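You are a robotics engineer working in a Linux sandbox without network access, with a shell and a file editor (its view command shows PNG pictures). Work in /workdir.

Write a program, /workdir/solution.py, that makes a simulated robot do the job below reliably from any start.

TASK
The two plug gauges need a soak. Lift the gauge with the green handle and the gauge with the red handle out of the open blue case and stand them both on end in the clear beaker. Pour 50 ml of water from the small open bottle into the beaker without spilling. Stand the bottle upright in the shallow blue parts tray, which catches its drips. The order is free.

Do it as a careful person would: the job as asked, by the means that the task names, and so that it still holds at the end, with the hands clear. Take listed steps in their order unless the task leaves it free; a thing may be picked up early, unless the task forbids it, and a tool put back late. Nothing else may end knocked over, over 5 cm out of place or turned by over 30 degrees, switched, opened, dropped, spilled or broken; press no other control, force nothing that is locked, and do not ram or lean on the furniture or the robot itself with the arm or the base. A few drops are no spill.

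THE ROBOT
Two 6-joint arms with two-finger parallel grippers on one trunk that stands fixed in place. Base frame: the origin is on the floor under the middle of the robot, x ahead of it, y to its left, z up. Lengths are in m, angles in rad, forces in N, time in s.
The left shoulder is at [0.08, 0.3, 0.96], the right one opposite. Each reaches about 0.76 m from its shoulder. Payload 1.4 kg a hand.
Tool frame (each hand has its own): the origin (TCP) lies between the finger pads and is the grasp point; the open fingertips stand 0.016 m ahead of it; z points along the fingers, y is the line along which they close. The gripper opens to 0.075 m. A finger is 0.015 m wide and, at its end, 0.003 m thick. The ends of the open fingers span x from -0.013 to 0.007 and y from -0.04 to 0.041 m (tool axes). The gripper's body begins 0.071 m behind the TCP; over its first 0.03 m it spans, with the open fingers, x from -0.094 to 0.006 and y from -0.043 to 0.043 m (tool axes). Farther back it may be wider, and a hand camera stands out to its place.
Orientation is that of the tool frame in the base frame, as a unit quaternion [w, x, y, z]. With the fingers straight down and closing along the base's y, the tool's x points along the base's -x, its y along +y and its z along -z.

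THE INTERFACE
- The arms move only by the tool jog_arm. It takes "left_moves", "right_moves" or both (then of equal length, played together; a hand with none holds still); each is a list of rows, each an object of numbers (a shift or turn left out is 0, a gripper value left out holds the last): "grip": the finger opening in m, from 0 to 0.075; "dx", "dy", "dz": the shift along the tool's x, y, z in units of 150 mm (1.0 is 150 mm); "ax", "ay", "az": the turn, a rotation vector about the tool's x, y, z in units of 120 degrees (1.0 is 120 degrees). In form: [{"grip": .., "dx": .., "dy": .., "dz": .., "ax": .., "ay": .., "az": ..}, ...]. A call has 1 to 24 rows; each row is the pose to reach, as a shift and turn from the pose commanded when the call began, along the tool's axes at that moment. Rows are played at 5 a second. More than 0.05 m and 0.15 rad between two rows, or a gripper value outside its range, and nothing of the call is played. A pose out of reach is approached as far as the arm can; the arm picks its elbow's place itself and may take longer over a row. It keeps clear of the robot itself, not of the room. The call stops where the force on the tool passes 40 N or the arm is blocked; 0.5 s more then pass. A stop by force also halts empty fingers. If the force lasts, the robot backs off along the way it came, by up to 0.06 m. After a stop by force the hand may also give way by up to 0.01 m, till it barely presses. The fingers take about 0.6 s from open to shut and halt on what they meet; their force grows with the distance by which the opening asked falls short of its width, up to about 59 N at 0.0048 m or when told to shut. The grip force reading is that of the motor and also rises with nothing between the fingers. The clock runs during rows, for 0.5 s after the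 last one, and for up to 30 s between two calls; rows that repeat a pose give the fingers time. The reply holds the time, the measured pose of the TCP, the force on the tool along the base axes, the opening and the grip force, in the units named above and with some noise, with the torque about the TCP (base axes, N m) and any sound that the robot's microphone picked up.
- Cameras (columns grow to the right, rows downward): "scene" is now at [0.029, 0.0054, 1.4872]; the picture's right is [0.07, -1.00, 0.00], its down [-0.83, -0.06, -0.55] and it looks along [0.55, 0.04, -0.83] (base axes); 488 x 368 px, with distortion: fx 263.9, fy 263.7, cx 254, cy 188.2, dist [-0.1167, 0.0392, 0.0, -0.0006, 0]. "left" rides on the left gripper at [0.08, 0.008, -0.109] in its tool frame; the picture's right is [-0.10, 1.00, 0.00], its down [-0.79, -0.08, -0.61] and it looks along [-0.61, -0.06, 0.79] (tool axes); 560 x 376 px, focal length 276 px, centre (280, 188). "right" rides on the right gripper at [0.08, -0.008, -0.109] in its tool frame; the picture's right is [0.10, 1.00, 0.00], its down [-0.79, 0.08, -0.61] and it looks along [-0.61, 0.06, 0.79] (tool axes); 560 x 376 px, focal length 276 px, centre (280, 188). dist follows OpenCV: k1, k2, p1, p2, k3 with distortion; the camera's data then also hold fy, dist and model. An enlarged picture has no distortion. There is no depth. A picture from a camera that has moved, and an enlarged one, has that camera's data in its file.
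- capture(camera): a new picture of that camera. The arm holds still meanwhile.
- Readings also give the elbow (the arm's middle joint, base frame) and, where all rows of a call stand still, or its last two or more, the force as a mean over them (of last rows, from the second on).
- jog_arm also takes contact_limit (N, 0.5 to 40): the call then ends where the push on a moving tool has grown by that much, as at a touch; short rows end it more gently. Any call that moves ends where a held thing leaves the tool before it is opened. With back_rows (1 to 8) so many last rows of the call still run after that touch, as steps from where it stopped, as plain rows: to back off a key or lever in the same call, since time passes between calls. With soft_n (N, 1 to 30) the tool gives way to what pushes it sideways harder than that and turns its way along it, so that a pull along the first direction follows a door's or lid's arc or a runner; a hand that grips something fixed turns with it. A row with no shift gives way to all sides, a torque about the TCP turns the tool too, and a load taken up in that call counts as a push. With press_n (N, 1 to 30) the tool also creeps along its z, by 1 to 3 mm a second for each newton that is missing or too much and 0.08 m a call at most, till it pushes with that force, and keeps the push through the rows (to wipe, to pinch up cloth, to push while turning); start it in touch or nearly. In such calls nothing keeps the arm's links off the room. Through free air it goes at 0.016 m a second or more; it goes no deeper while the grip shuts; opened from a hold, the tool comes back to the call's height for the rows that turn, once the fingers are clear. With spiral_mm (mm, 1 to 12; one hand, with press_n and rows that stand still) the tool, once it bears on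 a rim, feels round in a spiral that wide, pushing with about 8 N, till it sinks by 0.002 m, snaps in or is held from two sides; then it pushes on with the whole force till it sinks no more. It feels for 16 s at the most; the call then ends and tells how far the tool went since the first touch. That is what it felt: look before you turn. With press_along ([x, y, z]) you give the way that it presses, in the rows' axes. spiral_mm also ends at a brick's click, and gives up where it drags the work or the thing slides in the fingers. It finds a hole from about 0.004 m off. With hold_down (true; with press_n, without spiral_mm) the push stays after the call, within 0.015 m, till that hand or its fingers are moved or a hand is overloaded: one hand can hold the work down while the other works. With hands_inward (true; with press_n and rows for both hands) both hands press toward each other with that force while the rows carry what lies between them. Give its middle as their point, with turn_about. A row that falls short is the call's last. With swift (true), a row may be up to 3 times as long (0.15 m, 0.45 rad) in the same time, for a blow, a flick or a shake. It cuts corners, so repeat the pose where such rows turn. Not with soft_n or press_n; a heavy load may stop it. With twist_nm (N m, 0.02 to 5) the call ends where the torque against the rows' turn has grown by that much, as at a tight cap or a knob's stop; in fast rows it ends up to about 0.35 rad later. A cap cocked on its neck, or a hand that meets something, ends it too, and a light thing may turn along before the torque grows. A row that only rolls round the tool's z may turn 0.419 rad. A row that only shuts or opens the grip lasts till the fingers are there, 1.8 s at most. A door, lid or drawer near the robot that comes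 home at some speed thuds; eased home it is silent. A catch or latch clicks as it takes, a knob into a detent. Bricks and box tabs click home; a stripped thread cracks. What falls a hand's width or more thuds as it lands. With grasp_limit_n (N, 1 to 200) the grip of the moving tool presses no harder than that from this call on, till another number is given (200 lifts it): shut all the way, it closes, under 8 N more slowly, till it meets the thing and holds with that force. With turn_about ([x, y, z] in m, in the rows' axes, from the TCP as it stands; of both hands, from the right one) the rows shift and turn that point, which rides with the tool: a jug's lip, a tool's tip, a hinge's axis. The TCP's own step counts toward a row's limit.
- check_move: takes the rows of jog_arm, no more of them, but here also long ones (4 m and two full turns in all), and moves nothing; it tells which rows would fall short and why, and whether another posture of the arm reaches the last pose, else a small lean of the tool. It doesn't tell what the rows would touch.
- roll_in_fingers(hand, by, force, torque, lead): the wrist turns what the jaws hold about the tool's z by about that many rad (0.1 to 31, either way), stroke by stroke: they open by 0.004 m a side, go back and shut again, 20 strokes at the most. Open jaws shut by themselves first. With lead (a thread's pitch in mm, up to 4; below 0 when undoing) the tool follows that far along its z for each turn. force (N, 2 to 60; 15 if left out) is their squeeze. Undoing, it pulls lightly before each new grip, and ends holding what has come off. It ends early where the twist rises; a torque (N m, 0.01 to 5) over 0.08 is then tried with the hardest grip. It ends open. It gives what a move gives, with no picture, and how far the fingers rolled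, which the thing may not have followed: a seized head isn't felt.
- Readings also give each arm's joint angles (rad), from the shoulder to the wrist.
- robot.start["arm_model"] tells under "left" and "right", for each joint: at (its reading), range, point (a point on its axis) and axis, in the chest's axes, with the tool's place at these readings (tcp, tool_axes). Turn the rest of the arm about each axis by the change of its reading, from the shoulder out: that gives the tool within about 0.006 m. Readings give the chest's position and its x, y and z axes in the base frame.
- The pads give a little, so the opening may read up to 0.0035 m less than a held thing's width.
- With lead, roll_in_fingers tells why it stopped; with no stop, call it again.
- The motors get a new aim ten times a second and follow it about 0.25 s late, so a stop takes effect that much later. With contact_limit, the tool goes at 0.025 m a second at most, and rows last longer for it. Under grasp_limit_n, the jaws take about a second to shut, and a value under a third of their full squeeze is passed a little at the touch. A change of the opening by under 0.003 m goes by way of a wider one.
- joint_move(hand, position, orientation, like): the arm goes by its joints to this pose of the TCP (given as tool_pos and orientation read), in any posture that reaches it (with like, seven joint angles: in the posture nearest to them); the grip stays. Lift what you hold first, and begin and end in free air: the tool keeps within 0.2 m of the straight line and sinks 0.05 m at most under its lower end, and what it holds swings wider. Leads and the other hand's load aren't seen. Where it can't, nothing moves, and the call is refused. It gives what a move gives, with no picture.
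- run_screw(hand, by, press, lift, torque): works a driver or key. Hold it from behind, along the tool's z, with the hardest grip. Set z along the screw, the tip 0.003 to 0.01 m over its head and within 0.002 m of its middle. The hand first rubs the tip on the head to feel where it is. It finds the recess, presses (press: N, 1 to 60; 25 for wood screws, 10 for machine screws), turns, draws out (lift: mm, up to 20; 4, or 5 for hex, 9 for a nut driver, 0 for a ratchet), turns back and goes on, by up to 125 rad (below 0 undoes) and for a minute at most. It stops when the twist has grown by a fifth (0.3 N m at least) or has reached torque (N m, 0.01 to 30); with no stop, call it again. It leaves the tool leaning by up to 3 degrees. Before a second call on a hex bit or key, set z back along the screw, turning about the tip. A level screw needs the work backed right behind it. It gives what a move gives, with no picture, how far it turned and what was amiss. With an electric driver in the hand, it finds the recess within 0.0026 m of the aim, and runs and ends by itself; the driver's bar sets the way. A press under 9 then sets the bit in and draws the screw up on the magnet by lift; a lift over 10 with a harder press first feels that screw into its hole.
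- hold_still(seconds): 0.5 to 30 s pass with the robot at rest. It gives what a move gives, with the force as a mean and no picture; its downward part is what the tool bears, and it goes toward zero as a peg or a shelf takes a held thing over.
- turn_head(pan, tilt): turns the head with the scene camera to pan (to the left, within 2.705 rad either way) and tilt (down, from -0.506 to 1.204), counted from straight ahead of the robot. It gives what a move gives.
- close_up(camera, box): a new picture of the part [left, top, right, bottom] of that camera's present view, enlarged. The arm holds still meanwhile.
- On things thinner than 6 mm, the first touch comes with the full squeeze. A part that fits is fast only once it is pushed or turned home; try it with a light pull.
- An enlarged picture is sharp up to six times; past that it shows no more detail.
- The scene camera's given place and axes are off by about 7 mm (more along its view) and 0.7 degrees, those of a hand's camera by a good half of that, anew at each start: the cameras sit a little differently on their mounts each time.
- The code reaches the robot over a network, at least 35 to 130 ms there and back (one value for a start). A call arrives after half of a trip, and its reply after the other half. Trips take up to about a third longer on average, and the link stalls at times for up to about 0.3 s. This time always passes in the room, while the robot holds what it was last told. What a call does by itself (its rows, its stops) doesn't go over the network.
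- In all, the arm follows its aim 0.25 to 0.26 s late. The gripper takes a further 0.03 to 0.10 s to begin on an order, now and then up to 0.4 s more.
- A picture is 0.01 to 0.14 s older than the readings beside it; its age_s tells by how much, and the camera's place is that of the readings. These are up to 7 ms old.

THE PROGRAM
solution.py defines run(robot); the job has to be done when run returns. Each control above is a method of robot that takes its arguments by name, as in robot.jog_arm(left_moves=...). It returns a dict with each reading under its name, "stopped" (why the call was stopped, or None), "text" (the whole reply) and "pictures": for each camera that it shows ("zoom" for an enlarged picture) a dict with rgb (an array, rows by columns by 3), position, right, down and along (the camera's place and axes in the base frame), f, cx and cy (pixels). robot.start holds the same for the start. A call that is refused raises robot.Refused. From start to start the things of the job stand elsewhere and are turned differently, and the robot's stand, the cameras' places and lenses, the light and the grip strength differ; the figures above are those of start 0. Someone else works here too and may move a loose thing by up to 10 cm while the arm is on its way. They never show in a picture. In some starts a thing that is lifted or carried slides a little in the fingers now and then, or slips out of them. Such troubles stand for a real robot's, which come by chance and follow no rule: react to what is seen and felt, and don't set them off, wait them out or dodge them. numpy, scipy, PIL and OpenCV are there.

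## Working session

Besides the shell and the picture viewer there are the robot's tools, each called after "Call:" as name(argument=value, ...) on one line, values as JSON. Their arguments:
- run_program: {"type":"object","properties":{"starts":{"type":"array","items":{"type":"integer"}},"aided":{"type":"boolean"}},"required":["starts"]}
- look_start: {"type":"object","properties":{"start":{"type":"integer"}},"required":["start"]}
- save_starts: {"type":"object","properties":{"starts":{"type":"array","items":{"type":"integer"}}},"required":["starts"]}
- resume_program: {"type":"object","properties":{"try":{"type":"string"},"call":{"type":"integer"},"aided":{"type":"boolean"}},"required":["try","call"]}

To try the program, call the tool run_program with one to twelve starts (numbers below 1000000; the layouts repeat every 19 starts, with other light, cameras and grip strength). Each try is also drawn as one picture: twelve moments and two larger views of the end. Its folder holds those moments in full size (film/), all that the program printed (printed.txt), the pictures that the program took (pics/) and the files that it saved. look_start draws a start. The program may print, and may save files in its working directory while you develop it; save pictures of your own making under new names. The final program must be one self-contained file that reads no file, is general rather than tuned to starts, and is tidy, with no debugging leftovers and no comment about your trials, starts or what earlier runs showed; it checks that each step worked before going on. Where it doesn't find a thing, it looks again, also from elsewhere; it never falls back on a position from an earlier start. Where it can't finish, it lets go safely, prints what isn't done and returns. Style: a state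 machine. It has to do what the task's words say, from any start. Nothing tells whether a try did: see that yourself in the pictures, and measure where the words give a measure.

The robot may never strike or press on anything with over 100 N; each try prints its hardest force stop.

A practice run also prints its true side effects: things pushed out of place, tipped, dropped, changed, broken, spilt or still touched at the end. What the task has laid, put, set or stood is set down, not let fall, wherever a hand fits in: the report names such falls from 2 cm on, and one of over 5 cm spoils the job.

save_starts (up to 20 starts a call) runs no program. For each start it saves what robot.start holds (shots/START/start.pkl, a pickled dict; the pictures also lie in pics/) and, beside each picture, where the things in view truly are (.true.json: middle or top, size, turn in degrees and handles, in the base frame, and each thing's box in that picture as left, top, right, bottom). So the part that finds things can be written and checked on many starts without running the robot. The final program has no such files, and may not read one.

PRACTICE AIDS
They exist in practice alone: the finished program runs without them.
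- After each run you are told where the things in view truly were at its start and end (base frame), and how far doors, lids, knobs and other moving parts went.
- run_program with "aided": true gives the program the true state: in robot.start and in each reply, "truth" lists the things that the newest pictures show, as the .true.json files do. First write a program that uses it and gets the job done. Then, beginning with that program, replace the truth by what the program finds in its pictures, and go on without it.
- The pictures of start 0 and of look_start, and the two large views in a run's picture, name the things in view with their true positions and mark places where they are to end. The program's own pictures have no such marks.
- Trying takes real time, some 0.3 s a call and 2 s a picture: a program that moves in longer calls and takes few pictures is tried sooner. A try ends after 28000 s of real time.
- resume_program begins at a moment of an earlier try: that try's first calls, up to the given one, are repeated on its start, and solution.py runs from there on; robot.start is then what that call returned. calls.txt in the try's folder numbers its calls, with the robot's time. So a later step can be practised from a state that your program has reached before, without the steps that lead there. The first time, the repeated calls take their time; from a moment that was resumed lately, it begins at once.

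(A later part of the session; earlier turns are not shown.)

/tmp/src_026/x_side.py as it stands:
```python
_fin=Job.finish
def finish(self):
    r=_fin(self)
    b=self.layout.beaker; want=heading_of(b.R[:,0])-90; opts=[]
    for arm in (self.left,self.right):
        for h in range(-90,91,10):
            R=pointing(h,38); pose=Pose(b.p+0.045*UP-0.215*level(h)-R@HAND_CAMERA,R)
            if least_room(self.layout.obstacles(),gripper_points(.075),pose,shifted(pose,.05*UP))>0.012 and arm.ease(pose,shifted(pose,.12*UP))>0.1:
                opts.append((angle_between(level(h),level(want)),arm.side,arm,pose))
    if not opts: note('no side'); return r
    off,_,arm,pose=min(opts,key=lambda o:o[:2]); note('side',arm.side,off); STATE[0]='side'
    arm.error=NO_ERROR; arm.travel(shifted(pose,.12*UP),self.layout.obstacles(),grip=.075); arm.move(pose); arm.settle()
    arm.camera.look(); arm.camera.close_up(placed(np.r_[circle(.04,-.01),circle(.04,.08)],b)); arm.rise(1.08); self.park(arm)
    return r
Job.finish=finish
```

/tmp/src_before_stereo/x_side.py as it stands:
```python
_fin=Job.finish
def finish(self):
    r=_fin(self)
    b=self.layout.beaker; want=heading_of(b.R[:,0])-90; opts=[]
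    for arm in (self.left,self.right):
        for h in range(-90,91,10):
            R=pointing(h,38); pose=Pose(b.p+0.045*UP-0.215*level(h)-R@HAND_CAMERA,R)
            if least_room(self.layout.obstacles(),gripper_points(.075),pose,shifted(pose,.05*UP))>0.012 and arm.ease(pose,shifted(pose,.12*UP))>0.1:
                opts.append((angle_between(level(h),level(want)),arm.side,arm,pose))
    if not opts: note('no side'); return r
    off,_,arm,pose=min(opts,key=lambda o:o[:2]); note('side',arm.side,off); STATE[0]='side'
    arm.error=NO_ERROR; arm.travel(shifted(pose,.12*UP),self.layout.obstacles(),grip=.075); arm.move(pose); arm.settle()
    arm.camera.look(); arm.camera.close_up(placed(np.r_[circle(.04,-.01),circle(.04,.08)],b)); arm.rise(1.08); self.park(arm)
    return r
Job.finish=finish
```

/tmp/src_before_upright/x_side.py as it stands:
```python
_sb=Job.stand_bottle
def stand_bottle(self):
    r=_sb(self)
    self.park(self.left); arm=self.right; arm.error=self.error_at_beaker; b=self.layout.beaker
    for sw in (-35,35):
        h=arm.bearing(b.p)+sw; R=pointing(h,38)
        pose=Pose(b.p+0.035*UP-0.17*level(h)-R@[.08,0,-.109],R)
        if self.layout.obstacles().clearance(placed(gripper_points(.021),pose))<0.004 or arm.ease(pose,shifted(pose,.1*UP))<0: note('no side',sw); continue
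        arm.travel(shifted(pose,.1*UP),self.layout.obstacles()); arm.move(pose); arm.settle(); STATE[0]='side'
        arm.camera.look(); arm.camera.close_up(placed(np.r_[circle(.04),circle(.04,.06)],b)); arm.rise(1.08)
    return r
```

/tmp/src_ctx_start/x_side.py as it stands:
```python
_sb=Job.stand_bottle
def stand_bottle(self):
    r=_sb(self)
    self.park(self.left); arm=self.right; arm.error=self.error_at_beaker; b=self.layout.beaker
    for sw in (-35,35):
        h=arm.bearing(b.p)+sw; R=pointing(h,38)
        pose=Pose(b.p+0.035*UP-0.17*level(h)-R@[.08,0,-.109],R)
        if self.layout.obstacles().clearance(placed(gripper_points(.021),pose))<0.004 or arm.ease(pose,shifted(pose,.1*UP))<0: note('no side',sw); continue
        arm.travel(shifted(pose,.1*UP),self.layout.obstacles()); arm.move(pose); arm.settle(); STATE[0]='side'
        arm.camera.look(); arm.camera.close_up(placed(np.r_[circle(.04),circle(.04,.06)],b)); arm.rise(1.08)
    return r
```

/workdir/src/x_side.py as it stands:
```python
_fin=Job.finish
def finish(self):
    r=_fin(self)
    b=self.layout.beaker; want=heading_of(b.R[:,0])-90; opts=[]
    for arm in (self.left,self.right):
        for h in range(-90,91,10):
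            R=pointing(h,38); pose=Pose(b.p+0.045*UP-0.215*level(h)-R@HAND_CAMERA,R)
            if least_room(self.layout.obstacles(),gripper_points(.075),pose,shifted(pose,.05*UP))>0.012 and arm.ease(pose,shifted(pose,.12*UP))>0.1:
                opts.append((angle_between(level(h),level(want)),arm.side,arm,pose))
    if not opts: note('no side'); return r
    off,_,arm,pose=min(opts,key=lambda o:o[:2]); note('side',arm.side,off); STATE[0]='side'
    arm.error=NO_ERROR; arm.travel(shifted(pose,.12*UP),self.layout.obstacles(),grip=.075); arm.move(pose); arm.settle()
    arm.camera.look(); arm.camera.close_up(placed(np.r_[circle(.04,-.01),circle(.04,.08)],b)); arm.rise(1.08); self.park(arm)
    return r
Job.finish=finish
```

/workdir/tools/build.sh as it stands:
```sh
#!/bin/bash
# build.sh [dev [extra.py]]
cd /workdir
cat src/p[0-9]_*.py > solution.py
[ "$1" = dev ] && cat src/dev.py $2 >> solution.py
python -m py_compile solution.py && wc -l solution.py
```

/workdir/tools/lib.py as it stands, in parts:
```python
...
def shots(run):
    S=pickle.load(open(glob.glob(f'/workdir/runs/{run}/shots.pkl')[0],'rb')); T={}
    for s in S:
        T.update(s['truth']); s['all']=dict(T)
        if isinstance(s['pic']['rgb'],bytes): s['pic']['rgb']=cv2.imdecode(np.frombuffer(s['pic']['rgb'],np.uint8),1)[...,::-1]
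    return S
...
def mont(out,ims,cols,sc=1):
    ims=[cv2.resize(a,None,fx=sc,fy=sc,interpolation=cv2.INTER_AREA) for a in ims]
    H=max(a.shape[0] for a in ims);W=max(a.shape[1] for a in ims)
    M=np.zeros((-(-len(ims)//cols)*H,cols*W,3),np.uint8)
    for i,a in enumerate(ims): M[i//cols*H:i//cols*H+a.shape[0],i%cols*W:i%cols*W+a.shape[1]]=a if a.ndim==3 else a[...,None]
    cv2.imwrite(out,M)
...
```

```bash
cd /workdir; grep -l "SETBACK the bottle slipped\|left hand): the held" runs/*/log.txt; sed -n 1,200p runs/026_start25/log.txt | grep -v "fit_foot_ring\|fit_rim" | sed -n 8,45p | cut -c1-220; grep -h "SETBACK" runs/0[12]*/log.txt | sed 's/^\[[^]]*\] //; s/row [0-9]*/row N/' | sort | uniq -c | sort -rn
```

```text
runs/017_start4/log.txt
runs/026_start25/log.txt
[4 10s] == survey look round
[8 17s] inspect_beaker ml 0.0 case [ 0.524 -0.152] tray [0.427 0.175] bottle [0.569 0.22 ] beaker [ 0.467 -0.004]
[8 17s] == grip_bottle pour
[8 17s] plan_bottle_grip -29/24
[10 28s] fit_near_bottle [  9.7  -4.2 -16.6] [ 0.0503 -0.063   0.9967]
[11 30s] fit_near_bottle [ 2.3  1.8 -6. ] [ 0.0018 -0.032   0.9995]
[11 34s] squeeze left 0.0484 short [0.5 0.5 1.7]
[11 36s] SETBACK the bottle slipped in the fingers
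[11 36s] == recover pour
[11 37s] == put_bottle_back look round
[12 37s] fit_held_bottle [36.2  3.8 16.1] 0.0deg 0.41 est-true [ 5.4  3.  -4.9] tilt 0.2 true tilt 2 z [0.88, 1.021] at [ 99.7 227.4]
[12 41s] lower_till_touch True at [0.5723 0.2231 0.9986] lag 0.7 pressing [2.9 0.4 9.7] steps [-0.4  0.2  0.2]
[13 43s] set_gap left 0.0746 short [0.1 0.5 1.1] beaker [ 0.4653 -0.0014]
[13 45s] == survey look round
[17 50s] inspect_beaker ml 0.0 case [ 0.525 -0.152] tray [0.427 0.175] bottle [0.569 0.224] beaker [ 0.467 -0.004]
[17 50s] == grip_bottle pour
[17 50s] plan_bottle_grip -28/24
[19 60s] fit_near_bottle [ 10.4  -4.2 -17. ] [ 0.0519 -0.0625  0.9967]
[20 62s] fit_near_bottle [ 3.8  2.7 -5.7] [ 0.0039 -0.0289  0.9996]
[20 66s] squeeze left 0.0482 short [1.3 0.2 1.5]
[21 68s] fit_held_bottle [ 1.9  2.1 -1.2] 0.0deg 0.71 est-true [ 6.2  1.8 -4. ] tilt 1.9 true tilt 2 z [0.906, 1.048] at [ 94.7 231.4]
[21 70s] == tip_bottle pour
[21 70s] plan_pour -110 30 [170.  132.2  94.4  71.2  38.4  32.2  25.5  18.5] stream 18.5
[23 76s] fit_held_bottle [ 0.8  1.8 -0.2] 0.0deg 0.56 est-true [ 3.2 -2.9 -2. ] tilt 1.0 true tilt 1 z [1.01, 1.15] at [34.7 99.4]
[25 81s] fit_near_foot 0.90 el 52
[25 81s] learn_error [ 1.4 -5.6  3.5] [-0.1  0.2  0. ] scene off [ 1.8 -2.6  0. ]
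[26 81s] fit_held_bottle [ 4.4  2.  -4.4] 0.0deg 0.64 est-true [ 5.1 -0.3  1.6] tilt 54.7 true tilt 52 z [0.954, 1.088] at [26.7 77.4]
[27 84s] == pour pour
[29 84s] fit_held_bottle [-0.7 -0.4  0.5] 0.0deg 0.64 est-true [ 5.6 -1.   2.7] tilt 72.3 true tilt 70 z [0.949, 1.055] at [19.7 70.4]
[31 89s] fit_held_bottle [ 0.1 -0.3  0.5] 0.0deg 0.64 est-true [ 5.4 -1.   2.7] tilt 74.5 true tilt 72 z [0.953, 1.055] at [20.7 71.4]
[33 93s] fit_held_bottle [ 0.1 -0.3  0.6] 0.0deg 0.62 est-true [ 5.5 -0.2  3.5] tilt 76.1 true tilt 74 z [0.955, 1.054] at [20.7 70.4]
[35 98s] fit_held_bottle [-0.6 -0.1  0.5] 0.0deg 0.62 est-true [ 5.9 -0.9  4. ] tilt 78.4 true tilt 76 z [0.955, 1.049] at [19.7 70.4]
[37 102s] fit_held_bottle [-0.3 -0.4  0.3] 0.0deg 0.62 est-true [ 5.1 -1.1  3.3] tilt 80.2 true tilt 78 z [0.959, 1.049] at [20.7 71.4]
[39 107s] fit_held_bottle [-0.  -0.2  0.5] 0.0deg 0.61 est-true [ 5.  -0.5  3.2] tilt 82.2 true tilt 80 z [0.963, 1.048] at [21.7 71.4]
[41 111s] fit_held_bottle [ 0.1 -0.4  0.6] 0.0deg 0.60 est-true [ 5.6 -0.5  3.4] tilt 84.1 true tilt 82 z [0.964, 1.046] at [20.7 70.4]
[43 115s] fit_held_bottle [ 0.3 -0.3  0.4] 0.0deg 0.59 est-true [ 5.5 -0.6  4.3] tilt 86.1 true tilt 84 z [0.968, 1.045] at [20.7 70.4]
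[47 123s] fit_held_bottle [0.  0.  0.5] 0.0deg 0.61 est-true [ 6.  -0.9  4.3] tilt 88.0 true tilt 85 z [0.972, 1.044] at [20.7 70.4]
[51 131s] fit_held_bottle [0.4 0.1 0.4] 0.0deg 0.62 est-true [ 6.  -1.   4.5] tilt 90.2 true tilt 88 z [0.974, 1.042] at [20.7 70.4]
     21 SETBACK the right arm stopped short: stopped in row N (right hand): the held thing left the tool; the commanded pose is now the measured one
     15 SETBACK no way to the gauge is clear
     12 SETBACK the bottle is not where it was
     12 SETBACK not found: beaker
     12 SETBACK no way to the bottle is clear
     11 SETBACK the hand's camera does not see the beaker where it was
      6 SETBACK the bottle slid in the fingers
      6 SETBACK not found: bottle
      5 SETBACK the red gauge is not to be seen
      5 SETBACK the case has been moved
      5 SETBACK a pose is out of the right arm's reach
      4 SETBACK the gauge is not where it was
      3 SETBACK the head does not see the gauge over the beaker
      3 SETBACK the gauge did not go down into the beaker
      2 SETBACK the left arm stopped short: stopped in row N (left hand): the force on the tool passed its limit at 40 N (the readings are from after the stop); the commanded pose is now the measured one
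      2 SETBACK the gauge slipped out of the fingers
      2 SETBACK the beaker has been moved
      1 SETBACK the gauge does not come to rest over its spot
      1 SETBACK the fingers missed the gauge's handle
      1 SETBACK the bottle slipped out of the fingers
      1 SETBACK the bottle slipped in the fingers
```

```bash
cd /workdir; grep -B7 -A8 "SETBACK the bottle slipped out" runs/017_start4/log.txt | cut -c1-200; grep -c "bottle slid" runs/*/log.txt | grep -v ":0"; grep -h "left the tool" runs/*/log.txt runs/*/printed.txt | sed 's/.*stopped in row \([0-9]*\).*/\1/' | sort -n | uniq -c | tr '\n' ';'
```

```text
[5 55s] inspect_beaker ml 0.0 case [ 0.576 -0.179] tray [0.459 0.157] bottle [0.612 0.151] beaker [0.61  0.046]
[5 55s] == grip_bottle pour
[5 55s] plan_bottle_grip -55/24
[7 66s] fit_near_bottle [  8.2 -29.9   3.9] [0.0046 0.0224 0.9997]
[8 70s] fit_near_bottle [  5.5 -20.5   7.9] [0.0005 0.0373 0.9993]
[9 74s] fit_near_bottle [ 0.8 -3.2 -1.9] [0.0127 0.0284 0.9995]
[9 78s] set_gap left 0.0464 short [ 1.4 -0.7  3.3] beaker [0.6115 0.0276]
[9 80s] SETBACK the bottle slipped out of the fingers
[9 80s] == recover pour
[9 82s] == survey look round
[19 108s] fit_standing_bottle [0.4673 0.5122] 0.00
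[19 112s] SETBACK not found: bottle
[19 112s] == recover look round
[19 113s] == survey look round
[28 137s] SETBACK not found: bottle
[28 137s] == recover look round
runs/011_start1/log.txt:1
runs/011_start2/log.txt:5
      4 1;      8 2;      8 3;      8 4;      2 9;      4 11;      2 12;      4 13;      2 22;
```

```bash
cd /workdir; cat > /tmp/a8.py <<'E'
exec(open('/workdir/tools/lib.py').read())
S=shots('017_start4')
for i in range(6,13):
    s=S[i]; t=s['truth'].get('small water bottle'); print(i,s['tag'],s['cam'],s['read']['t'],s['read']['left_finger_gap'],s['read']['left_tool_pos'],t)
mont('/workdir/view/a.png',[S[i]['pic']['rgb'][...,::-1] for i in (8,9,10,11)],4,0.8)
E
python3 /tmp/a8.py; sed -n 1,400p runs/017_start4/calls.txt | awk -F' ' '{print}' | cut -c1-150 | sed -n 30,52p
```

```text
6 grip_bottle left 66.0 0.0748 [0.5529, 0.2375, 1.0821] {'name': 'small water bottle', 'centre': [0.615, 0.133, 0.95], 'size': [0.049, 0.049, 0.14], 'yaw': -118.0, 'tilt': 0, 'foot_top_z': [0.88, 1.02]}
7 grip_bottle left 70.5 0.0748 [0.5776, 0.2, 0.9702] {'name': 'small water bottle', 'centre': [0.615, 0.133, 0.95], 'size': [0.049, 0.049, 0.14], 'yaw': -118.0, 'tilt': 0, 'foot_top_z': [0.88, 1.02]}
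8 grip_bottle left 74.1 0.0748 [0.5806, 0.1794, 0.9765] {'name': 'small water bottle', 'centre': [0.615, 0.133, 0.95], 'size': [0.049, 0.049, 0.14], 'yaw': -118.0, 'tilt': 0, 'foot_top_z': [0.88, 1.02]}
9 survey scene 88.2 0.0187 [0.1995, 0.4785, 1.0285] {'name': 'small water bottle', 'centre': [0.163, 0.438, 1.001], 'size': [0.049, 0.049, 0.14], 'yaw': -14.0, 'tilt': 36, 'foot_top_z': [0.924, 1.077]}
10 survey scene 88.2 0.0187 [0.1995, 0.4785, 1.0285] {'name': 'small water bottle', 'centre': [0.163, 0.438, 1.001], 'size': [0.049, 0.049, 0.14], 'yaw': -14.0, 'tilt': 36, 'foot_top_z': [0.924, 1.077]}
11 survey scene 88.2 0.0187 [0.1995, 0.4785, 1.0285] {'name': 'small water bottle', 'centre': [0.163, 0.438, 1.001], 'size': [0.049, 0.049, 0.14], 'yaw': -14.0, 'tilt': 36, 'foot_top_z': [0.924, 1.077]}
12 survey scene 88.2 0.0187 [0.1995, 0.4785, 1.0285] {'name': 'small water bottle', 'centre': [0.163, 0.438, 1.001], 'size': [0.049, 0.049, 0.14], 'yaw': -14.0, 'tilt': 36, 'foot_top_z': [0.924, 1.077]}
30 28.6 s jog_arm
31 29.4 s jog_arm
32 30.2 s jog_arm
33 31.0 s jog_arm
34 31.8 s jog_arm
35 32.5 s jog_arm
36 33.4 s jog_arm
37 34.3 s jog_arm
38 35.0 s jog_arm
39 35.8 s jog_arm
40 36.6 s jog_arm
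41 37.3 s jog_arm
42 38.1 s jog_arm
43 41.7 s hold_still
44 42.8 s hold_still
45 44.6 s jog_arm
46 47.6 s jog_arm
47 53.0 s jog_arm
48 54.0 s jog_arm
49 55.1 s turn_head
50 55.2 s capture
51 58.9 s close_up
52 60.5 s close_up
```

View /workdir/view/a.png

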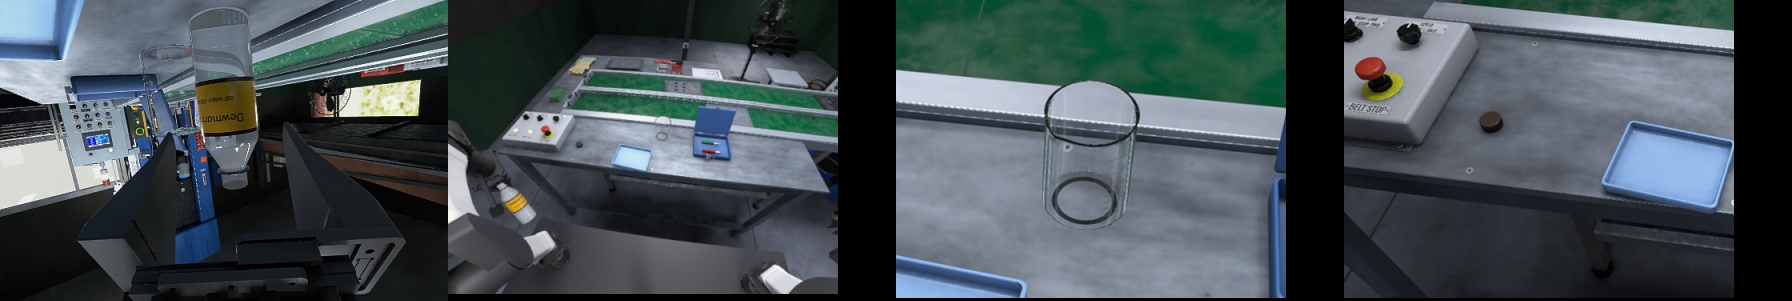

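```bash
cd /workdir; tools/build.sh dev src/x_side.py
```

```text
2005 solution.py
```

Call:
run_program(starts=[33,34,35,36,37,38,39,40,41,42,43,47], aided=true)

```text
start 33: the program ran to its end; ended at 516 s after 421 calls; force stops 0; side effects: none; picture: runs/028_start33/film.png
truly, at the start (base frame, m): green plug gauge middle [0.491, -0.2, 0.89], turned 180.0 degrees; sample beaker middle [0.515, 0.001, 0.927], turned 42.0 degrees; red plug gauge middle [0.441, -0.2, 0.89], turned 180.0 degrees; small water bottle middle [0.488, 0.279, 0.95], turned -155.0 degrees; parts tray top [0.373, 0.2, 0.884], turned -91.0 degrees; blue parts tray middle [0.373, 0.2, 0.889], turned -91.0 degrees; water bottle cap middle [0.4, 0.4, 0.887], turned -180.0 degrees; belt emergency stop middle [0.405, 0.54, 0.961], slid to 0.0 (shut 0.0, open 0.008); belt speed dial middle [0.495, 0.54, 0.946], turned to 0.0 degrees (shut -90.0, open 90.0); gauge case catch middle [0.399, -0.178, 0.905], slid to 0.022 (shut 0.0, open 0.022); blue gauge case middle [0.469, -0.2, 0.894], turned -180.0 degrees; right lane switch middle [0.495, 0.635, 0.943], turned to 0.0 degrees (shut -45.0, open 45.0); gauge case lid middle [0.556, -0.201, 0.971], turned to 105.0 degrees (shut 0.0, open 105.0)
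truly, at the end (base frame, m): green plug gauge middle [0.52, -0.006, 0.924], turned 102.0 degrees; sample beaker middle [0.515, 0.001, 0.927], turned 42.0 degrees; red plug gauge middle [0.523, 0.016, 0.924], turned 129.0 degrees; small water bottle middle [0.376, 0.206, 0.954], turned -178.0 degrees; parts tray top [0.373, 0.2, 0.884], turned -91.0 degrees; belt emergency stop middle [0.405, 0.54, 0.961], slid to 0.0 (shut 0.0, open 0.008); water bottle cap middle [0.4, 0.4, 0.887], turned -180.0 degrees; belt speed dial middle [0.495, 0.54, 0.946], turned to 0.0 degrees (shut -90.0, open 90.0); right lane switch middle [0.495, 0.635, 0.943], turned to 0.0 degrees (shut -45.0, open 45.0); blue parts tray middle [0.373, 0.2, 0.889], turned -91.0 degrees; gauge case catch middle [0.414, -0.192, 0.905], slid to 0.022 (shut 0.0, open 0.022); left lane switch middle [0.495, 0.715, 0.943], turned to 0.0 degrees (shut -45.0, open 45.0); blue gauge case middle [0.487, -0.197, 0.894], turned -166.0 degrees
truly, parts that move: belt emergency stop slides from 0 (shut) to 8 (open) mm: 0 at the start, 0 to 0 on the way, 0 at the end; belt speed dial turns from -90 (shut) to 90 (open) degrees: 0 at the start, 0 to 0 on the way, 0 at the end; gauge case catch slides from 0 (shut) to 22 (open) mm: 22 at the start, 22 to 22 on the way, 22 at the end; right lane switch turns from -45 (shut) to 45 (open) degrees: 0 at the start, 0 to 0 on the way, 0 at the end; gauge case lid turns from 0 (shut) to 105 (open) degrees: 105 at the start, 104.6 to 105 on the way, 105 at the end; left lane switch turns from -45 (shut) to 45 (open) degrees: 0 at the start, 0 to 0 on the way, 0 at the end
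Setback in 'stand the green gauge': the case has been moved
Setback in 'stand the green gauge': the case has been moved
Setback in 'stand the green gauge': the gauge does not come to rest over its spot
49 ml are in the beaker. The job is done.

start 34: the program ran to its end; ended at 446 s after 356 calls; force stops 0; side effects: none; picture: runs/028_start34/film.png
truly, at the start (base frame, m): green plug gauge middle [0.491, -0.2, 0.89], turned 180.0 degrees; sample beaker middle [0.531, 0.013, 0.927], turned 104.0 degrees; red plug gauge middle [0.441, -0.2, 0.89], turned 180.0 degrees; small water bottle middle [0.493, 0.139, 0.95], turned 125.0 degrees; parts tray top [0.39, 0.275, 0.884], turned 3.0 degrees; blue parts tray middle [0.39, 0.275, 0.889], turned 3.0 degrees; water bottle cap middle [0.4, 0.4, 0.887], turned -180.0 degrees; belt emergency stop middle [0.405, 0.54, 0.961], slid to 0.0 (shut 0.0, open 0.008); belt speed dial middle [0.495, 0.54, 0.946], turned to 0.0 degrees (shut -90.0, open 90.0); gauge case catch middle [0.399, -0.178, 0.905], slid to 0.022 (shut 0.0, open 0.022); blue gauge case middle [0.469, -0.2, 0.894], turned -180.0 degrees; right lane switch middle [0.495, 0.635, 0.943], turned to 0.0 degrees (shut -45.0, open 45.0); gauge case lid middle [0.556, -0.201, 0.971], turned to 105.0 degrees (shut 0.0, open 105.0)
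truly, at the end (base frame, m): green plug gauge middle [0.526, 0.01, 0.924], turned 128.0 degrees; sample beaker middle [0.531, 0.013, 0.927], turned 104.0 degrees; red plug gauge middle [0.535, 0.03, 0.924], turned -171.0 degrees; small water bottle middle [0.388, 0.301, 0.954], turned 51.0 degrees; parts tray top [0.394, 0.275, 0.884], turned 3.0 degrees; belt emergency stop middle [0.405, 0.54, 0.961], slid to 0.0 (shut 0.0, open 0.008); water bottle cap middle [0.4, 0.4, 0.887], turned -180.0 degrees; belt speed dial middle [0.495, 0.54, 0.946], turned to 0.0 degrees (shut -90.0, open 90.0); blue parts tray middle [0.394, 0.275, 0.889], turned 3.0 degrees; right lane switch middle [0.495, 0.635, 0.943], turned to 0.0 degrees (shut -45.0, open 45.0); left lane switch middle [0.495, 0.715, 0.943], turned to 0.0 degrees (shut -45.0, open 45.0); gauge case catch middle [0.405, -0.177, 0.905], slid to 0.022 (shut 0.0, open 0.022); blue gauge case middle [0.475, -0.199, 0.894], turned -180.0 degrees
truly, parts that move: belt emergency stop slides from 0 (shut) to 8 (open) mm: 0 at the start, 0 to 0 on the way, 0 at the end; belt speed dial turns from -90 (shut) to 90 (open) degrees: 0 at the start, 0 to 0 on the way, 0 at the end; gauge case catch slides from 0 (shut) to 22 (open) mm: 22 at the start, 22 to 22 on the way, 22 at the end; right lane switch turns from -45 (shut) to 45 (open) degrees: 0 at the start, 0 to 0 on the way, 0 at the end; gauge case lid turns from 0 (shut) to 105 (open) degrees: 105 at the start, 105 to 105 on the way, 105 at the end; left lane switch turns from -45 (shut) to 45 (open) degrees: 0 at the start, 0 to 0 on the way, 0 at the end
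Setback in 'stand the red gauge': the right arm stopped short: stopped in row 2 (right hand): the held thing left the tool; the commanded pose is now the measured one
48 ml are in the beaker. The job is done.

start 35: the program ran to its end; ended at 481 s after 383 calls; force stops 0; side effects: none; picture: runs/028_start35/film.png
truly, at the start (base frame, m): green plug gauge middle [0.541, -0.2, 0.89], turned 180.0 degrees; sample beaker middle [0.554, -0.009, 0.927], turned -134.0 degrees; red plug gauge middle [0.491, -0.2, 0.89], turned 180.0 degrees; small water bottle middle [0.569, 0.278, 0.95], turned -98.0 degrees; parts tray top [0.529, 0.147, 0.884], turned -11.0 degrees; gauge case catch middle [0.449, -0.178, 0.905], slid to 0.022 (shut 0.0, open 0.022); blue gauge case middle [0.519, -0.2, 0.894], turned -180.0 degrees; blue parts tray middle [0.529, 0.147, 0.889], turned -11.0 degrees; gauge case lid middle [0.606, -0.201, 0.971], turned to 105.0 degrees (shut 0.0, open 105.0); belt speed dial middle [0.545, 0.54, 0.946], turned to 0.0 degrees (shut -90.0, open 90.0); right lane switch middle [0.545, 0.635, 0.943], turned to 0.0 degrees (shut -45.0, open 45.0)
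truly, at the end (base frame, m): green plug gauge middle [0.555, -0.015, 0.924], turned 71.0 degrees; sample beaker middle [0.554, -0.009, 0.927], turned -134.0 degrees; red plug gauge middle [0.559, 0.005, 0.924], turned 123.0 degrees; small water bottle middle [0.529, 0.144, 0.954], turned -134.0 degrees; parts tray top [0.533, 0.146, 0.884], turned -11.0 degrees; belt emergency stop middle [0.455, 0.54, 0.961], slid to 0.0 (shut 0.0, open 0.008); water bottle cap middle [0.45, 0.4, 0.887], turned -180.0 degrees; belt speed dial middle [0.545, 0.54, 0.946], turned to 0.0 degrees (shut -90.0, open 90.0); right lane switch middle [0.545, 0.635, 0.943], turned to 0.0 degrees (shut -45.0, open 45.0); gauge case catch middle [0.454, -0.177, 0.905], slid to 0.022 (shut 0.0, open 0.022); left lane switch middle [0.545, 0.715, 0.943], turned to 0.0 degrees (shut -45.0, open 45.0)
truly, parts that move: gauge case catch slides from 0 (shut) to 22 (open) mm: 22 at the start, 22 to 22 on the way, 22 at the end; gauge case lid turns from 0 (shut) to 105 (open) degrees: 105 at the start, 105 to 105 on the way, 105 at the end; belt speed dial turns from -90 (shut) to 90 (open) degrees: 0 at the start, 0 to 0 on the way, 0 at the end; right lane switch turns from -45 (shut) to 45 (open) degrees: 0 at the start, 0 to 0 on the way, 0 at the end; belt emergency stop slides from 0 (shut) to 8 (open) mm: 0 at the start, 0 to 0 on the way, 0 at the end; left lane switch turns from -45 (shut) to 45 (open) degrees: 0 at the start, 0 to 0 on the way, 0 at the end
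Setback in 'stand the green gauge': the gauge is not where it should be
48 ml are in the beaker. The job is done.

start 36: the program ran to its end; ended at 434 s after 346 calls; force stops 0; side effects: none; picture: runs/028_start36/film.png
truly, at the start (base frame, m): green plug gauge middle [0.541, -0.15, 0.89], turned 180.0 degrees; sample beaker middle [0.552, 0.027, 0.927], turned 94.0 degrees; red plug gauge middle [0.491, -0.15, 0.89], turned 180.0 degrees; small water bottle middle [0.468, 0.308, 0.95], turned 7.0 degrees; parts tray top [0.429, 0.16, 0.884], turned 163.0 degrees; blue parts tray middle [0.429, 0.16, 0.889], turned 163.0 degrees; water bottle cap middle [0.45, 0.45, 0.887], turned -180.0 degrees; gauge case catch middle [0.449, -0.128, 0.905], slid to 0.022 (shut 0.0, open 0.022); blue gauge case middle [0.519, -0.15, 0.894], turned -180.0 degrees; gauge case lid middle [0.606, -0.151, 0.971], turned to 105.0 degrees (shut 0.0, open 105.0); belt speed dial middle [0.545, 0.59, 0.946], turned to 0.0 degrees (shut -90.0, open 90.0)
truly, at the end (base frame, m): sample beaker middle [0.552, 0.027, 0.927], turned 94.0 degrees; red plug gauge middle [0.552, 0.04, 0.924], turned 132.0 degrees; small water bottle middle [0.438, 0.157, 0.954], turned -25.0 degrees; parts tray top [0.43, 0.159, 0.884], turned 163.0 degrees; water bottle cap middle [0.45, 0.45, 0.887], turned -180.0 degrees; belt emergency stop middle [0.455, 0.59, 0.961], slid to 0.0 (shut 0.0, open 0.008); belt speed dial middle [0.545, 0.59, 0.946], turned to 0.0 degrees (shut -90.0, open 90.0); right lane switch middle [0.545, 0.685, 0.943], turned to 0.0 degrees (shut -45.0, open 45.0); blue parts tray middle [0.43, 0.159, 0.889], turned 163.0 degrees; gauge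 case catch middle [0.448, -0.127, 0.905], slid to 0.022 (shut 0.0, open 0.022)
truly, parts that move: gauge case catch slides from 0 (shut) to 22 (open) mm: 22 at the start, 22 to 22 on the way, 22 at the end; gauge case lid turns from 0 (shut) to 105 (open) degrees: 105 at the start, 104.9 to 105 on the way, 105 at the end; belt speed dial turns from -90 (shut) to 90 (open) degrees: 0 at the start, 0 to 0 on the way, 0 at the end; belt emergency stop slides from 0 (shut) to 8 (open) mm: 0 at the start, 0 to 0 on the way, 0 at the end; right lane switch turns from -45 (shut) to 45 (open) degrees: 0 at the start, 0 to 0 on the way, 0 at the end; left lane switch turns from -45 (shut) to 45 (open) degrees: 0 at the start, 0 to 0 on the way, 0 at the end
55 ml are in the beaker. The job is done.

start 37: the program ran to its end; ended at 461 s after 366 calls; force stops 0; side effects: none; picture: runs/028_start37/film.png
truly, at the start (base frame, m): green plug gauge middle [0.541, -0.15, 0.89], turned 180.0 degrees; sample beaker middle [0.552, 0.065, 0.927], turned -107.0 degrees; red plug gauge middle [0.491, -0.15, 0.89], turned 180.0 degrees; small water bottle middle [0.575, 0.16, 0.95], turned -31.0 degrees; parts tray top [0.431, 0.211, 0.884], turned -108.0 degrees; blue parts tray middle [0.431, 0.211, 0.889], turned -108.0 degrees; water bottle cap middle [0.45, 0.45, 0.887], turned -180.0 degrees; gauge case catch middle [0.449, -0.128, 0.905], slid to 0.022 (shut 0.0, open 0.022); blue gauge case middle [0.519, -0.15, 0.894], turned -180.0 degrees; gauge case lid middle [0.606, -0.151, 0.971], turned to 105.0 degrees (shut 0.0, open 105.0); belt speed dial middle [0.545, 0.59, 0.946], turned to 0.0 degrees (shut -90.0, open 90.0)
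truly, at the end (base frame, m): green plug gauge middle [0.548, 0.06, 0.924], turned 104.0 degrees; sample beaker middle [0.552, 0.065, 0.927], turned -107.0 degrees; red plug gauge middle [0.564, 0.07, 0.924], turned 106.0 degrees; small water bottle middle [0.445, 0.205, 0.954], turned -49.0 degrees; parts tray top [0.431, 0.211, 0.884], turned -108.0 degrees; water bottle cap middle [0.45, 0.45, 0.887], turned -180.0 degrees; belt emergency stop middle [0.455, 0.59, 0.961], slid to 0.0 (shut 0.0, open 0.008); belt speed dial middle [0.545, 0.59, 0.946], turned to 0.0 degrees (shut -90.0, open 90.0); blue parts tray middle [0.431, 0.211, 0.889], turned -108.0 degrees; right lane switch middle [0.545, 0.685, 0.943], turned to 0.0 degrees (shut -45.0, open 45.0)
truly, parts that move: gauge case catch slides from 0 (shut) to 22 (open) mm: 22 at the start, 22 to 22 on the way, 22 at the end; gauge case lid turns from 0 (shut) to 105 (open) degrees: 105 at the start, 105 to 105 on the way, 105 at the end; belt speed dial turns from -90 (shut) to 90 (open) degrees: 0 at the start, 0 to 0 on the way, 0 at the end; right lane switch turns from -45 (shut) to 45 (open) degrees: 0 at the start, 0 to 0 on the way, 0 at the end; belt emergency stop slides from 0 (shut) to 8 (open) mm: 0 at the start, 0 to 0 on the way, 0 at the end; left lane switch turns from -45 (shut) to 45 (open) degrees: 0 at the start, 0 to 0 on the way, 0 at the end
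48 ml are in the beaker. The job is done.

start 38: the program ran to its end; ended at 460 s after 365 calls; force stops 0; side effects: none; picture: runs/028_start38/film.png
truly, at the start (base frame, m): green plug gauge middle [0.541, -0.15, 0.89], turned 180.0 degrees; sample beaker middle [0.528, -0.005, 0.927], turned 151.0 degrees; red plug gauge middle [0.491, -0.15, 0.89], turned 180.0 degrees; small water bottle middle [0.583, 0.173, 0.95], turned 91.0 degrees; parts tray top [0.429, 0.25, 0.884], turned 97.0 degrees; blue parts tray middle [0.429, 0.25, 0.889], turned 97.0 degrees; water bottle cap middle [0.45, 0.45, 0.887], turned -180.0 degrees; gauge case catch middle [0.449, -0.128, 0.905], slid to 0.022 (shut 0.0, open 0.022); blue gauge case middle [0.519, -0.15, 0.894], turned -180.0 degrees; gauge case lid middle [0.606, -0.151, 0.971], turned to 105.0 degrees (shut 0.0, open 105.0); belt speed dial middle [0.545, 0.59, 0.946], turned to 0.0 degrees (shut -90.0, open 90.0)
truly, at the end (base frame, m): green plug gauge middle [0.521, -0.008, 0.924], turned 129.0 degrees; sample beaker middle [0.528, -0.005, 0.927], turned 151.0 degrees; red plug gauge middle [0.532, 0.01, 0.924], turned 70.0 degrees; small water bottle middle [0.435, 0.241, 0.954], turned 18.0 degrees; parts tray top [0.432, 0.249, 0.884], turned 97.0 degrees; water bottle cap middle [0.45, 0.45, 0.887], turned -180.0 degrees; belt emergency stop middle [0.455, 0.59, 0.961], slid to 0.0 (shut 0.0, open 0.008); blue parts tray middle [0.432, 0.249, 0.889], turned 97.0 degrees; belt speed dial middle [0.545, 0.59, 0.946], turned to 0.0 degrees (shut -90.0, open 90.0); right lane switch middle [0.545, 0.685, 0.943], turned to 0.0 degrees (shut -45.0, open 45.0); gauge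 case catch middle [0.448, -0.127, 0.905], slid to 0.022 (shut 0.0, open 0.022)
truly, parts that move: gauge case catch slides from 0 (shut) to 22 (open) mm: 22 at the start, 22 to 22 on the way, 22 at the end; gauge case lid turns from 0 (shut) to 105 (open) degrees: 105 at the start, 104.9 to 105 on the way, 105 at the end; belt speed dial turns from -90 (shut) to 90 (open) degrees: 0 at the start, 0 to 0 on the way, 0 at the end; belt emergency stop slides from 0 (shut) to 8 (open) mm: 0 at the start, 0 to 0 on the way, 0 at the end; right lane switch turns from -45 (shut) to 45 (open) degrees: 0 at the start, 0 to 0 on the way, 0 at the end
49 ml are in the beaker. The job is done.

start 39: the program ran to its end; ended at 442 s after 370 calls; force stops 0; side effects: none; picture: runs/028_start39/film.png
truly, at the start (base frame, m): green plug gauge middle [0.541, -0.15, 0.89], turned 180.0 degrees; sample beaker middle [0.46, 0.067, 0.927], turned -81.0 degrees; red plug gauge middle [0.491, -0.15, 0.89], turned 180.0 degrees; small water bottle middle [0.579, 0.091, 0.95], turned -14.0 degrees; parts tray top [0.43, 0.208, 0.884], turned 173.0 degrees; blue parts tray middle [0.43, 0.208, 0.889], turned 173.0 degrees; water bottle cap middle [0.45, 0.45, 0.887], turned -180.0 degrees; gauge case catch middle [0.449, -0.128, 0.905], slid to 0.022 (shut 0.0, open 0.022); blue gauge case middle [0.519, -0.15, 0.894], turned -180.0 degrees; gauge case lid middle [0.606, -0.151, 0.971], turned to 105.0 degrees (shut 0.0, open 105.0); belt speed dial middle [0.545, 0.59, 0.946], turned to 0.0 degrees (shut -90.0, open 90.0)
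truly, at the end (base frame, m): green plug gauge middle [0.46, 0.062, 0.924], turned -168.0 degrees; sample beaker middle [0.46, 0.067, 0.927], turned -81.0 degrees; red plug gauge middle [0.472, 0.075, 0.924], turned 103.0 degrees; small water bottle middle [0.432, 0.213, 0.954], turned -15.0 degrees; parts tray top [0.43, 0.208, 0.884], turned 173.0 degrees; belt emergency stop middle [0.455, 0.59, 0.961], slid to 0.0 (shut 0.0, open 0.008); water bottle cap middle [0.45, 0.45, 0.887], turned -180.0 degrees; belt speed dial middle [0.545, 0.59, 0.946], turned to 0.0 degrees (shut -90.0, open 90.0); blue parts tray middle [0.43, 0.208, 0.889], turned 173.0 degrees; right lane switch middle [0.545, 0.685, 0.943], turned to 0.0 degrees (shut -45.0, open 45.0)
truly, parts that move: gauge case catch slides from 0 (shut) to 22 (open) mm: 22 at the start, 22 to 22 on the way, 22 at the end; gauge case lid turns from 0 (shut) to 105 (open) degrees: 105 at the start, 105 to 105 on the way, 105 at the end; belt speed dial turns from -90 (shut) to 90 (open) degrees: 0 at the start, 0 to 0 on the way, 0 at the end; right lane switch turns from -45 (shut) to 45 (open) degrees: 0 at the start, 0 to 0 on the way, 0 at the end; belt emergency stop slides from 0 (shut) to 8 (open) mm: 0 at the start, 0 to 0 on the way, 0 at the end; left lane switch turns from -45 (shut) to 45 (open) degrees: 0 at the start, 0 to 0 on the way, 0 at the end
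51 ml are in the beaker. The job is done.

start 40: the program ran to its end; ended at 457 s after 363 calls; force stops 0; side effects: none; picture: runs/028_start40/film.png
truly, at the start (base frame, m): green plug gauge middle [0.541, -0.15, 0.89], turned 180.0 degrees; sample beaker middle [0.474, 0.017, 0.927], turned 145.0 degrees; red plug gauge middle [0.491, -0.15, 0.89], turned 180.0 degrees; small water bottle middle [0.596, 0.241, 0.95], turned -150.0 degrees; parts tray top [0.436, 0.249, 0.884], turned 21.0 degrees; blue parts tray middle [0.436, 0.249, 0.889], turned 21.0 degrees; water bottle cap middle [0.45, 0.45, 0.887], turned -180.0 degrees; gauge case catch middle [0.449, -0.128, 0.905], slid to 0.022 (shut 0.0, open 0.022); blue gauge case middle [0.519, -0.15, 0.894], turned -180.0 degrees; gauge case lid middle [0.606, -0.151, 0.971], turned to 105.0 degrees (shut 0.0, open 105.0); belt speed dial middle [0.545, 0.59, 0.946], turned to 0.0 degrees (shut -90.0, open 90.0)
truly, at the end (base frame, m): green plug gauge middle [0.467, 0.013, 0.924], turned 130.0 degrees; sample beaker middle [0.474, 0.017, 0.927], turned 145.0 degrees; red plug gauge middle [0.477, 0.031, 0.924], turned 133.0 degrees; small water bottle middle [0.439, 0.236, 0.954], turned 115.0 degrees; parts tray top [0.438, 0.248, 0.884], turned 21.0 degrees; water bottle cap middle [0.45, 0.45, 0.887], turned -180.0 degrees; belt emergency stop middle [0.455, 0.59, 0.961], slid to 0.0 (shut 0.0, open 0.008); blue parts tray middle [0.438, 0.248, 0.889], turned 21.0 degrees; belt speed dial middle [0.545, 0.59, 0.946], turned to 0.0 degrees (shut -90.0, open 90.0); right lane switch middle [0.545, 0.685, 0.943], turned to 0.0 degrees (shut -45.0, open 45.0)
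truly, parts that move: gauge case catch slides from 0 (shut) to 22 (open) mm: 22 at the start, 22 to 22 on the way, 22 at the end; gauge case lid turns from 0 (shut) to 105 (open) degrees: 105 at the start, 104.9 to 105 on the way, 105 at the end; belt speed dial turns from -90 (shut) to 90 (open) degrees: 0 at the start, 0 to 0 on the way, 0 at the end; belt emergency stop slides from 0 (shut) to 8 (open) mm: 0 at the start, 0 to 0 on the way, 0 at the end; right lane switch turns from -45 (shut) to 45 (open) degrees: 0 at the start, 0 to 0 on the way, 0 at the end
Setback in 'stand the green gauge': the right arm stopped short: stopped in row 12 (right hand): the held thing left the tool; the commanded pose is now the measured one
47 ml are in the beaker. The job is done.

start 41: the program ran to its end; ended at 460 s after 371 calls; force stops 0; side effects: none; picture: runs/028_start41/film.png
truly, at the start (base frame, m): green plug gauge middle [0.491, -0.1, 0.89], turned 180.0 degrees; sample beaker middle [0.418, 0.053, 0.927], turned 96.0 degrees; red plug gauge middle [0.441, -0.1, 0.89], turned 180.0 degrees; small water bottle middle [0.49, 0.295, 0.95], turned 18.0 degrees; parts tray top [0.38, 0.24, 0.884], turned -90.0 degrees; blue parts tray middle [0.38, 0.24, 0.889], turned -90.0 degrees; water bottle cap middle [0.4, 0.5, 0.887], turned -180.0 degrees; belt emergency stop middle [0.405, 0.64, 0.961], slid to 0.0 (shut 0.0, open 0.008); belt speed dial middle [0.495, 0.64, 0.946], turned to 0.0 degrees (shut -90.0, open 90.0); gauge case catch middle [0.399, -0.078, 0.905], slid to 0.022 (shut 0.0, open 0.022)
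truly, at the end (base frame, m): green plug gauge middle [0.412, 0.055, 0.924], turned 110.0 degrees; sample beaker middle [0.418, 0.053, 0.927], turned 96.0 degrees; red plug gauge middle [0.43, 0.064, 0.924], turned 110.0 degrees; small water bottle middle [0.379, 0.242, 0.954], turned -23.0 degrees; parts tray top [0.38, 0.24, 0.884], turned -90.0 degrees; water bottle cap middle [0.4, 0.5, 0.887], turned -180.0 degrees; belt emergency stop middle [0.405, 0.64, 0.961], slid to 0.0 (shut 0.0, open 0.008); blue parts tray middle [0.38, 0.24, 0.889], turned -90.0 degrees; belt speed dial middle [0.495, 0.64, 0.946], turned to 0.0 degrees (shut -90.0, open 90.0); right lane switch middle [0.495, 0.735, 0.943], turned to 0.0 degrees (shut -45.0, open 45.0)
truly, parts that move: belt emergency stop slides from 0 (shut) to 8 (open) mm: 0 at the start, 0 to 0 on the way, 0 at the end; belt speed dial turns from -90 (shut) to 90 (open) degrees: 0 at the start, 0 to 0 on the way, 0 at the end; gauge case catch slides from 0 (shut) to 22 (open) mm: 22 at the start, 22 to 22 on the way, 22 at the end; gauge case lid turns from 0 (shut) to 105 (open) degrees: 105 at the start, 105 to 105 on the way, 105 at the end; right lane switch turns from -45 (shut) to 45 (open) degrees: 0 at the start, 0 to 0 on the way, 0 at the end
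Setback in 'stand the green gauge': the gauge slipped out of the fingers
Setback in 'look round': the right arm stopped short: stopped in row 1 (right hand): the held thing left the tool; the commanded pose is now the measured one
51 ml are in the beaker. The job is done.

start 42: the program ran to its end; ended at 431 s after 359 calls; force stops 0; side effects: none; picture: runs/028_start42/film.png
truly, at the start (base frame, m): green plug gauge middle [0.591, -0.2, 0.89], turned 180.0 degrees; sample beaker middle [0.61, 0.029, 0.927], turned -43.0 degrees; red plug gauge middle [0.541, -0.2, 0.89], turned 180.0 degrees; small water bottle middle [0.615, 0.133, 0.95], turned -118.0 degrees; parts tray top [0.461, 0.14, 0.884], turned 84.0 degrees; blue parts tray middle [0.461, 0.14, 0.889], turned 84.0 degrees; gauge case catch middle [0.499, -0.178, 0.905], slid to 0.022 (shut 0.0, open 0.022); blue gauge case middle [0.569, -0.2, 0.894], turned -180.0 degrees; belt emergency stop middle [0.505, 0.54, 0.961], slid to 0.0 (shut 0.0, open 0.008); gauge case lid middle [0.656, -0.201, 0.971], turned to 105.0 degrees (shut 0.0, open 105.0); belt speed dial middle [0.595, 0.54, 0.946], turned to 0.0 degrees (shut -90.0, open 90.0); right lane switch middle [0.595, 0.635, 0.943], turned to 0.0 degrees (shut -45.0, open 45.0)
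truly, at the end (base frame, m): green plug gauge middle [0.606, 0.027, 0.924], turned 162.0 degrees; sample beaker middle [0.61, 0.029, 0.927], turned -43.0 degrees; red plug gauge middle [0.623, 0.034, 0.924], turned 90.0 degrees; small water bottle middle [0.472, 0.144, 0.954], turned -154.0 degrees; parts tray top [0.461, 0.14, 0.884], turned 84.0 degrees; belt emergency stop middle [0.505, 0.54, 0.961], slid to 0.0 (shut 0.0, open 0.008); water bottle cap middle [0.5, 0.4, 0.887], turned -180.0 degrees; belt speed dial middle [0.595, 0.54, 0.946], turned to 0.0 degrees (shut -90.0, open 90.0); right lane switch middle [0.595, 0.635, 0.943], turned to 0.0 degrees (shut -45.0, open 45.0); gauge case catch middle [0.501, -0.178, 0.905], slid to 0.022 (shut 0.0, open 0.022)
truly, parts that move: gauge case catch slides from 0 (shut) to 22 (open) mm: 22 at the start, 22 to 22 on the way, 22 at the end; belt emergency stop slides from 0 (shut) to 8 (open) mm: 0 at the start, 0 to 0 on the way, 0 at the end; gauge case lid turns from 0 (shut) to 105 (open) degrees: 105 at the start, 105 to 105 on the way, 105 at the end; belt speed dial turns from -90 (shut) to 90 (open) degrees: 0 at the start, 0 to 0 on the way, 0 at the end; right lane switch turns from -45 (shut) to 45 (open) degrees: 0 at the start, 0 to 0 on the way, 0 at the end; left lane switch turns from -45 (shut) to 45 (open) degrees: 0 at the start, 0 to 0 on the way, 0 at the end
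49 ml are in the beaker. The job is done.

start 43: the program ran to its end; ended at 447 s after 342 calls; force stops 0; side effects: none; picture: runs/028_start43/film.png
truly, at the start (base frame, m): green plug gauge middle [0.541, -0.1, 0.89], turned 180.0 degrees; sample beaker middle [0.44, 0.096, 0.927], turned 95.0 degrees; red plug gauge middle [0.491, -0.1, 0.89], turned 180.0 degrees; small water bottle middle [0.547, 0.407, 0.95], turned 143.0 degrees; parts tray top [0.42, 0.238, 0.884], turned 0.0 degrees; blue parts tray middle [0.42, 0.238, 0.889], turned 0.0 degrees; water bottle cap middle [0.45, 0.5, 0.887], turned -180.0 degrees; gauge case catch middle [0.449, -0.078, 0.905], slid to 0.022 (shut 0.0, open 0.022); blue gauge case middle [0.519, -0.1, 0.894], turned -180.0 degrees; gauge case lid middle [0.606, -0.101, 0.971], turned to 105.0 degrees (shut 0.0, open 105.0); belt emergency stop middle [0.455, 0.64, 0.961], slid to 0.0 (shut 0.0, open 0.008); belt speed dial middle [0.545, 0.64, 0.946], turned to 0.0 degrees (shut -90.0, open 90.0)
truly, at the end (base frame, m): green plug gauge middle [0.439, 0.082, 0.924], turned 141.0 degrees; sample beaker middle [0.44, 0.096, 0.927], turned 95.0 degrees; red plug gauge middle [0.445, 0.114, 0.924], turned 128.0 degrees; small water bottle middle [0.417, 0.238, 0.954], turned 71.0 degrees; parts tray top [0.42, 0.238, 0.884], turned 0.0 degrees; water bottle cap middle [0.45, 0.5, 0.887], turned -180.0 degrees; belt emergency stop middle [0.455, 0.64, 0.961], slid to 0.0 (shut 0.0, open 0.008); blue parts tray middle [0.42, 0.238, 0.889], turned 0.0 degrees; belt speed dial middle [0.545, 0.64, 0.946], turned to 0.0 degrees (shut -90.0, open 90.0); right lane switch middle [0.545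, 0.735, 0.943], turned to 0.0 degrees (shut -45.0, open 45.0)
truly, parts that move: gauge case catch slides from 0 (shut) to 22 (open) mm: 22 at the start, 22 to 22 on the way, 22 at the end; gauge case lid turns from 0 (shut) to 105 (open) degrees: 105 at the start, 104.9 to 105 on the way, 105 at the end; belt emergency stop slides from 0 (shut) to 8 (open) mm: 0 at the start, 0 to 0 on the way, 0 at the end; belt speed dial turns from -90 (shut) to 90 (open) degrees: 0 at the start, 0 to 0 on the way, 0 at the end; right lane switch turns from -45 (shut) to 45 (open) degrees: 0 at the start, 0 to 0 on the way, 0 at the end
52 ml are in the beaker. The job is done.

start 47: the program ran to its end; ended at 522 s after 451 calls; force stops 0; side effects: none; picture: runs/028_start47/film.png
truly, at the start (base frame, m): green plug gauge middle [0.491, -0.1, 0.89], turned 180.0 degrees; sample beaker middle [0.414, 0.074, 0.927], turned 8.0 degrees; red plug gauge middle [0.441, -0.1, 0.89], turned 180.0 degrees; small water bottle middle [0.438, 0.376, 0.95], turned 61.0 degrees; parts tray top [0.393, 0.206, 0.884], turned -180.0 degrees; blue parts tray middle [0.393, 0.206, 0.889], turned -180.0 degrees; water bottle cap middle [0.4, 0.5, 0.887], turned -180.0 degrees; gauge case catch middle [0.399, -0.078, 0.905], slid to 0.022 (shut 0.0, open 0.022)
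truly, at the end (base frame, m): green plug gauge middle [0.419, 0.073, 0.917], turned 104.0 degrees; sample beaker middle [0.417, 0.074, 0.927], turned 7.0 degrees; red plug gauge middle [0.426, 0.088, 0.924], turned 125.0 degrees; small water bottle middle [0.394, 0.197, 0.954], turned 4.0 degrees; parts tray top [0.395, 0.203, 0.884], turned -180.0 degrees; water bottle cap middle [0.4, 0.5, 0.887], turned -180.0 degrees; belt emergency stop middle [0.405, 0.64, 0.961], slid to 0.0 (shut 0.0, open 0.008); belt speed dial middle [0.495, 0.64, 0.946], turned to 0.0 degrees (shut -90.0, open 90.0); blue parts tray middle [0.395, 0.203, 0.889], turned -180.0 degrees; right lane switch middle [0.495, 0.735, 0.943], turned to 0.0 degrees (shut -45.0, open 45.0)
truly, parts that move: gauge case catch slides from 0 (shut) to 22 (open) mm: 22 at the start, 22 to 22 on the way, 22 at the end; belt speed dial turns from -90 (shut) to 90 (open) degrees: 0 at the start, 0 to 0 on the way, 0 at the end; gauge case lid turns from 0 (shut) to 105 (open) degrees: 105 at the start, 104.2 to 105 on the way, 105 at the end; belt emergency stop slides from 0 (shut) to 8 (open) mm: 0 at the start, 0 to 0 on the way, 0 at the end; right lane switch turns from -45 (shut) to 45 (open) degrees: 0 at the start, 0 to 0 on the way, 0 at the end
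51 ml are in the beaker. The job is done.
```

```bash
cd /workdir; cat > /tmp/v12.py <<'E'
exec(open('/workdir/tools/lib.py').read())
ims=[]
for run in sys.argv[1:]:
    S=shots(run)
    side=[s for s in S if s['tag']=='side' and s['zoom']]
    a=np.ascontiguousarray(side[0]['pic']['rgb'][::-1,::-1,::-1][:,90:470]) if side else np.zeros((376,380,3),np.uint8)
    cv2.putText(a,f'{run[4:]} {S[-1]["ml"]:.1f}',(5,20),0,.6,(0,0,255),2); ims.append(a)
mont('/workdir/view/a.png',ims,4,1)
E
python3 /tmp/v12.py $(cd runs; ls -d 028_*)
```

```text
(no output)
```

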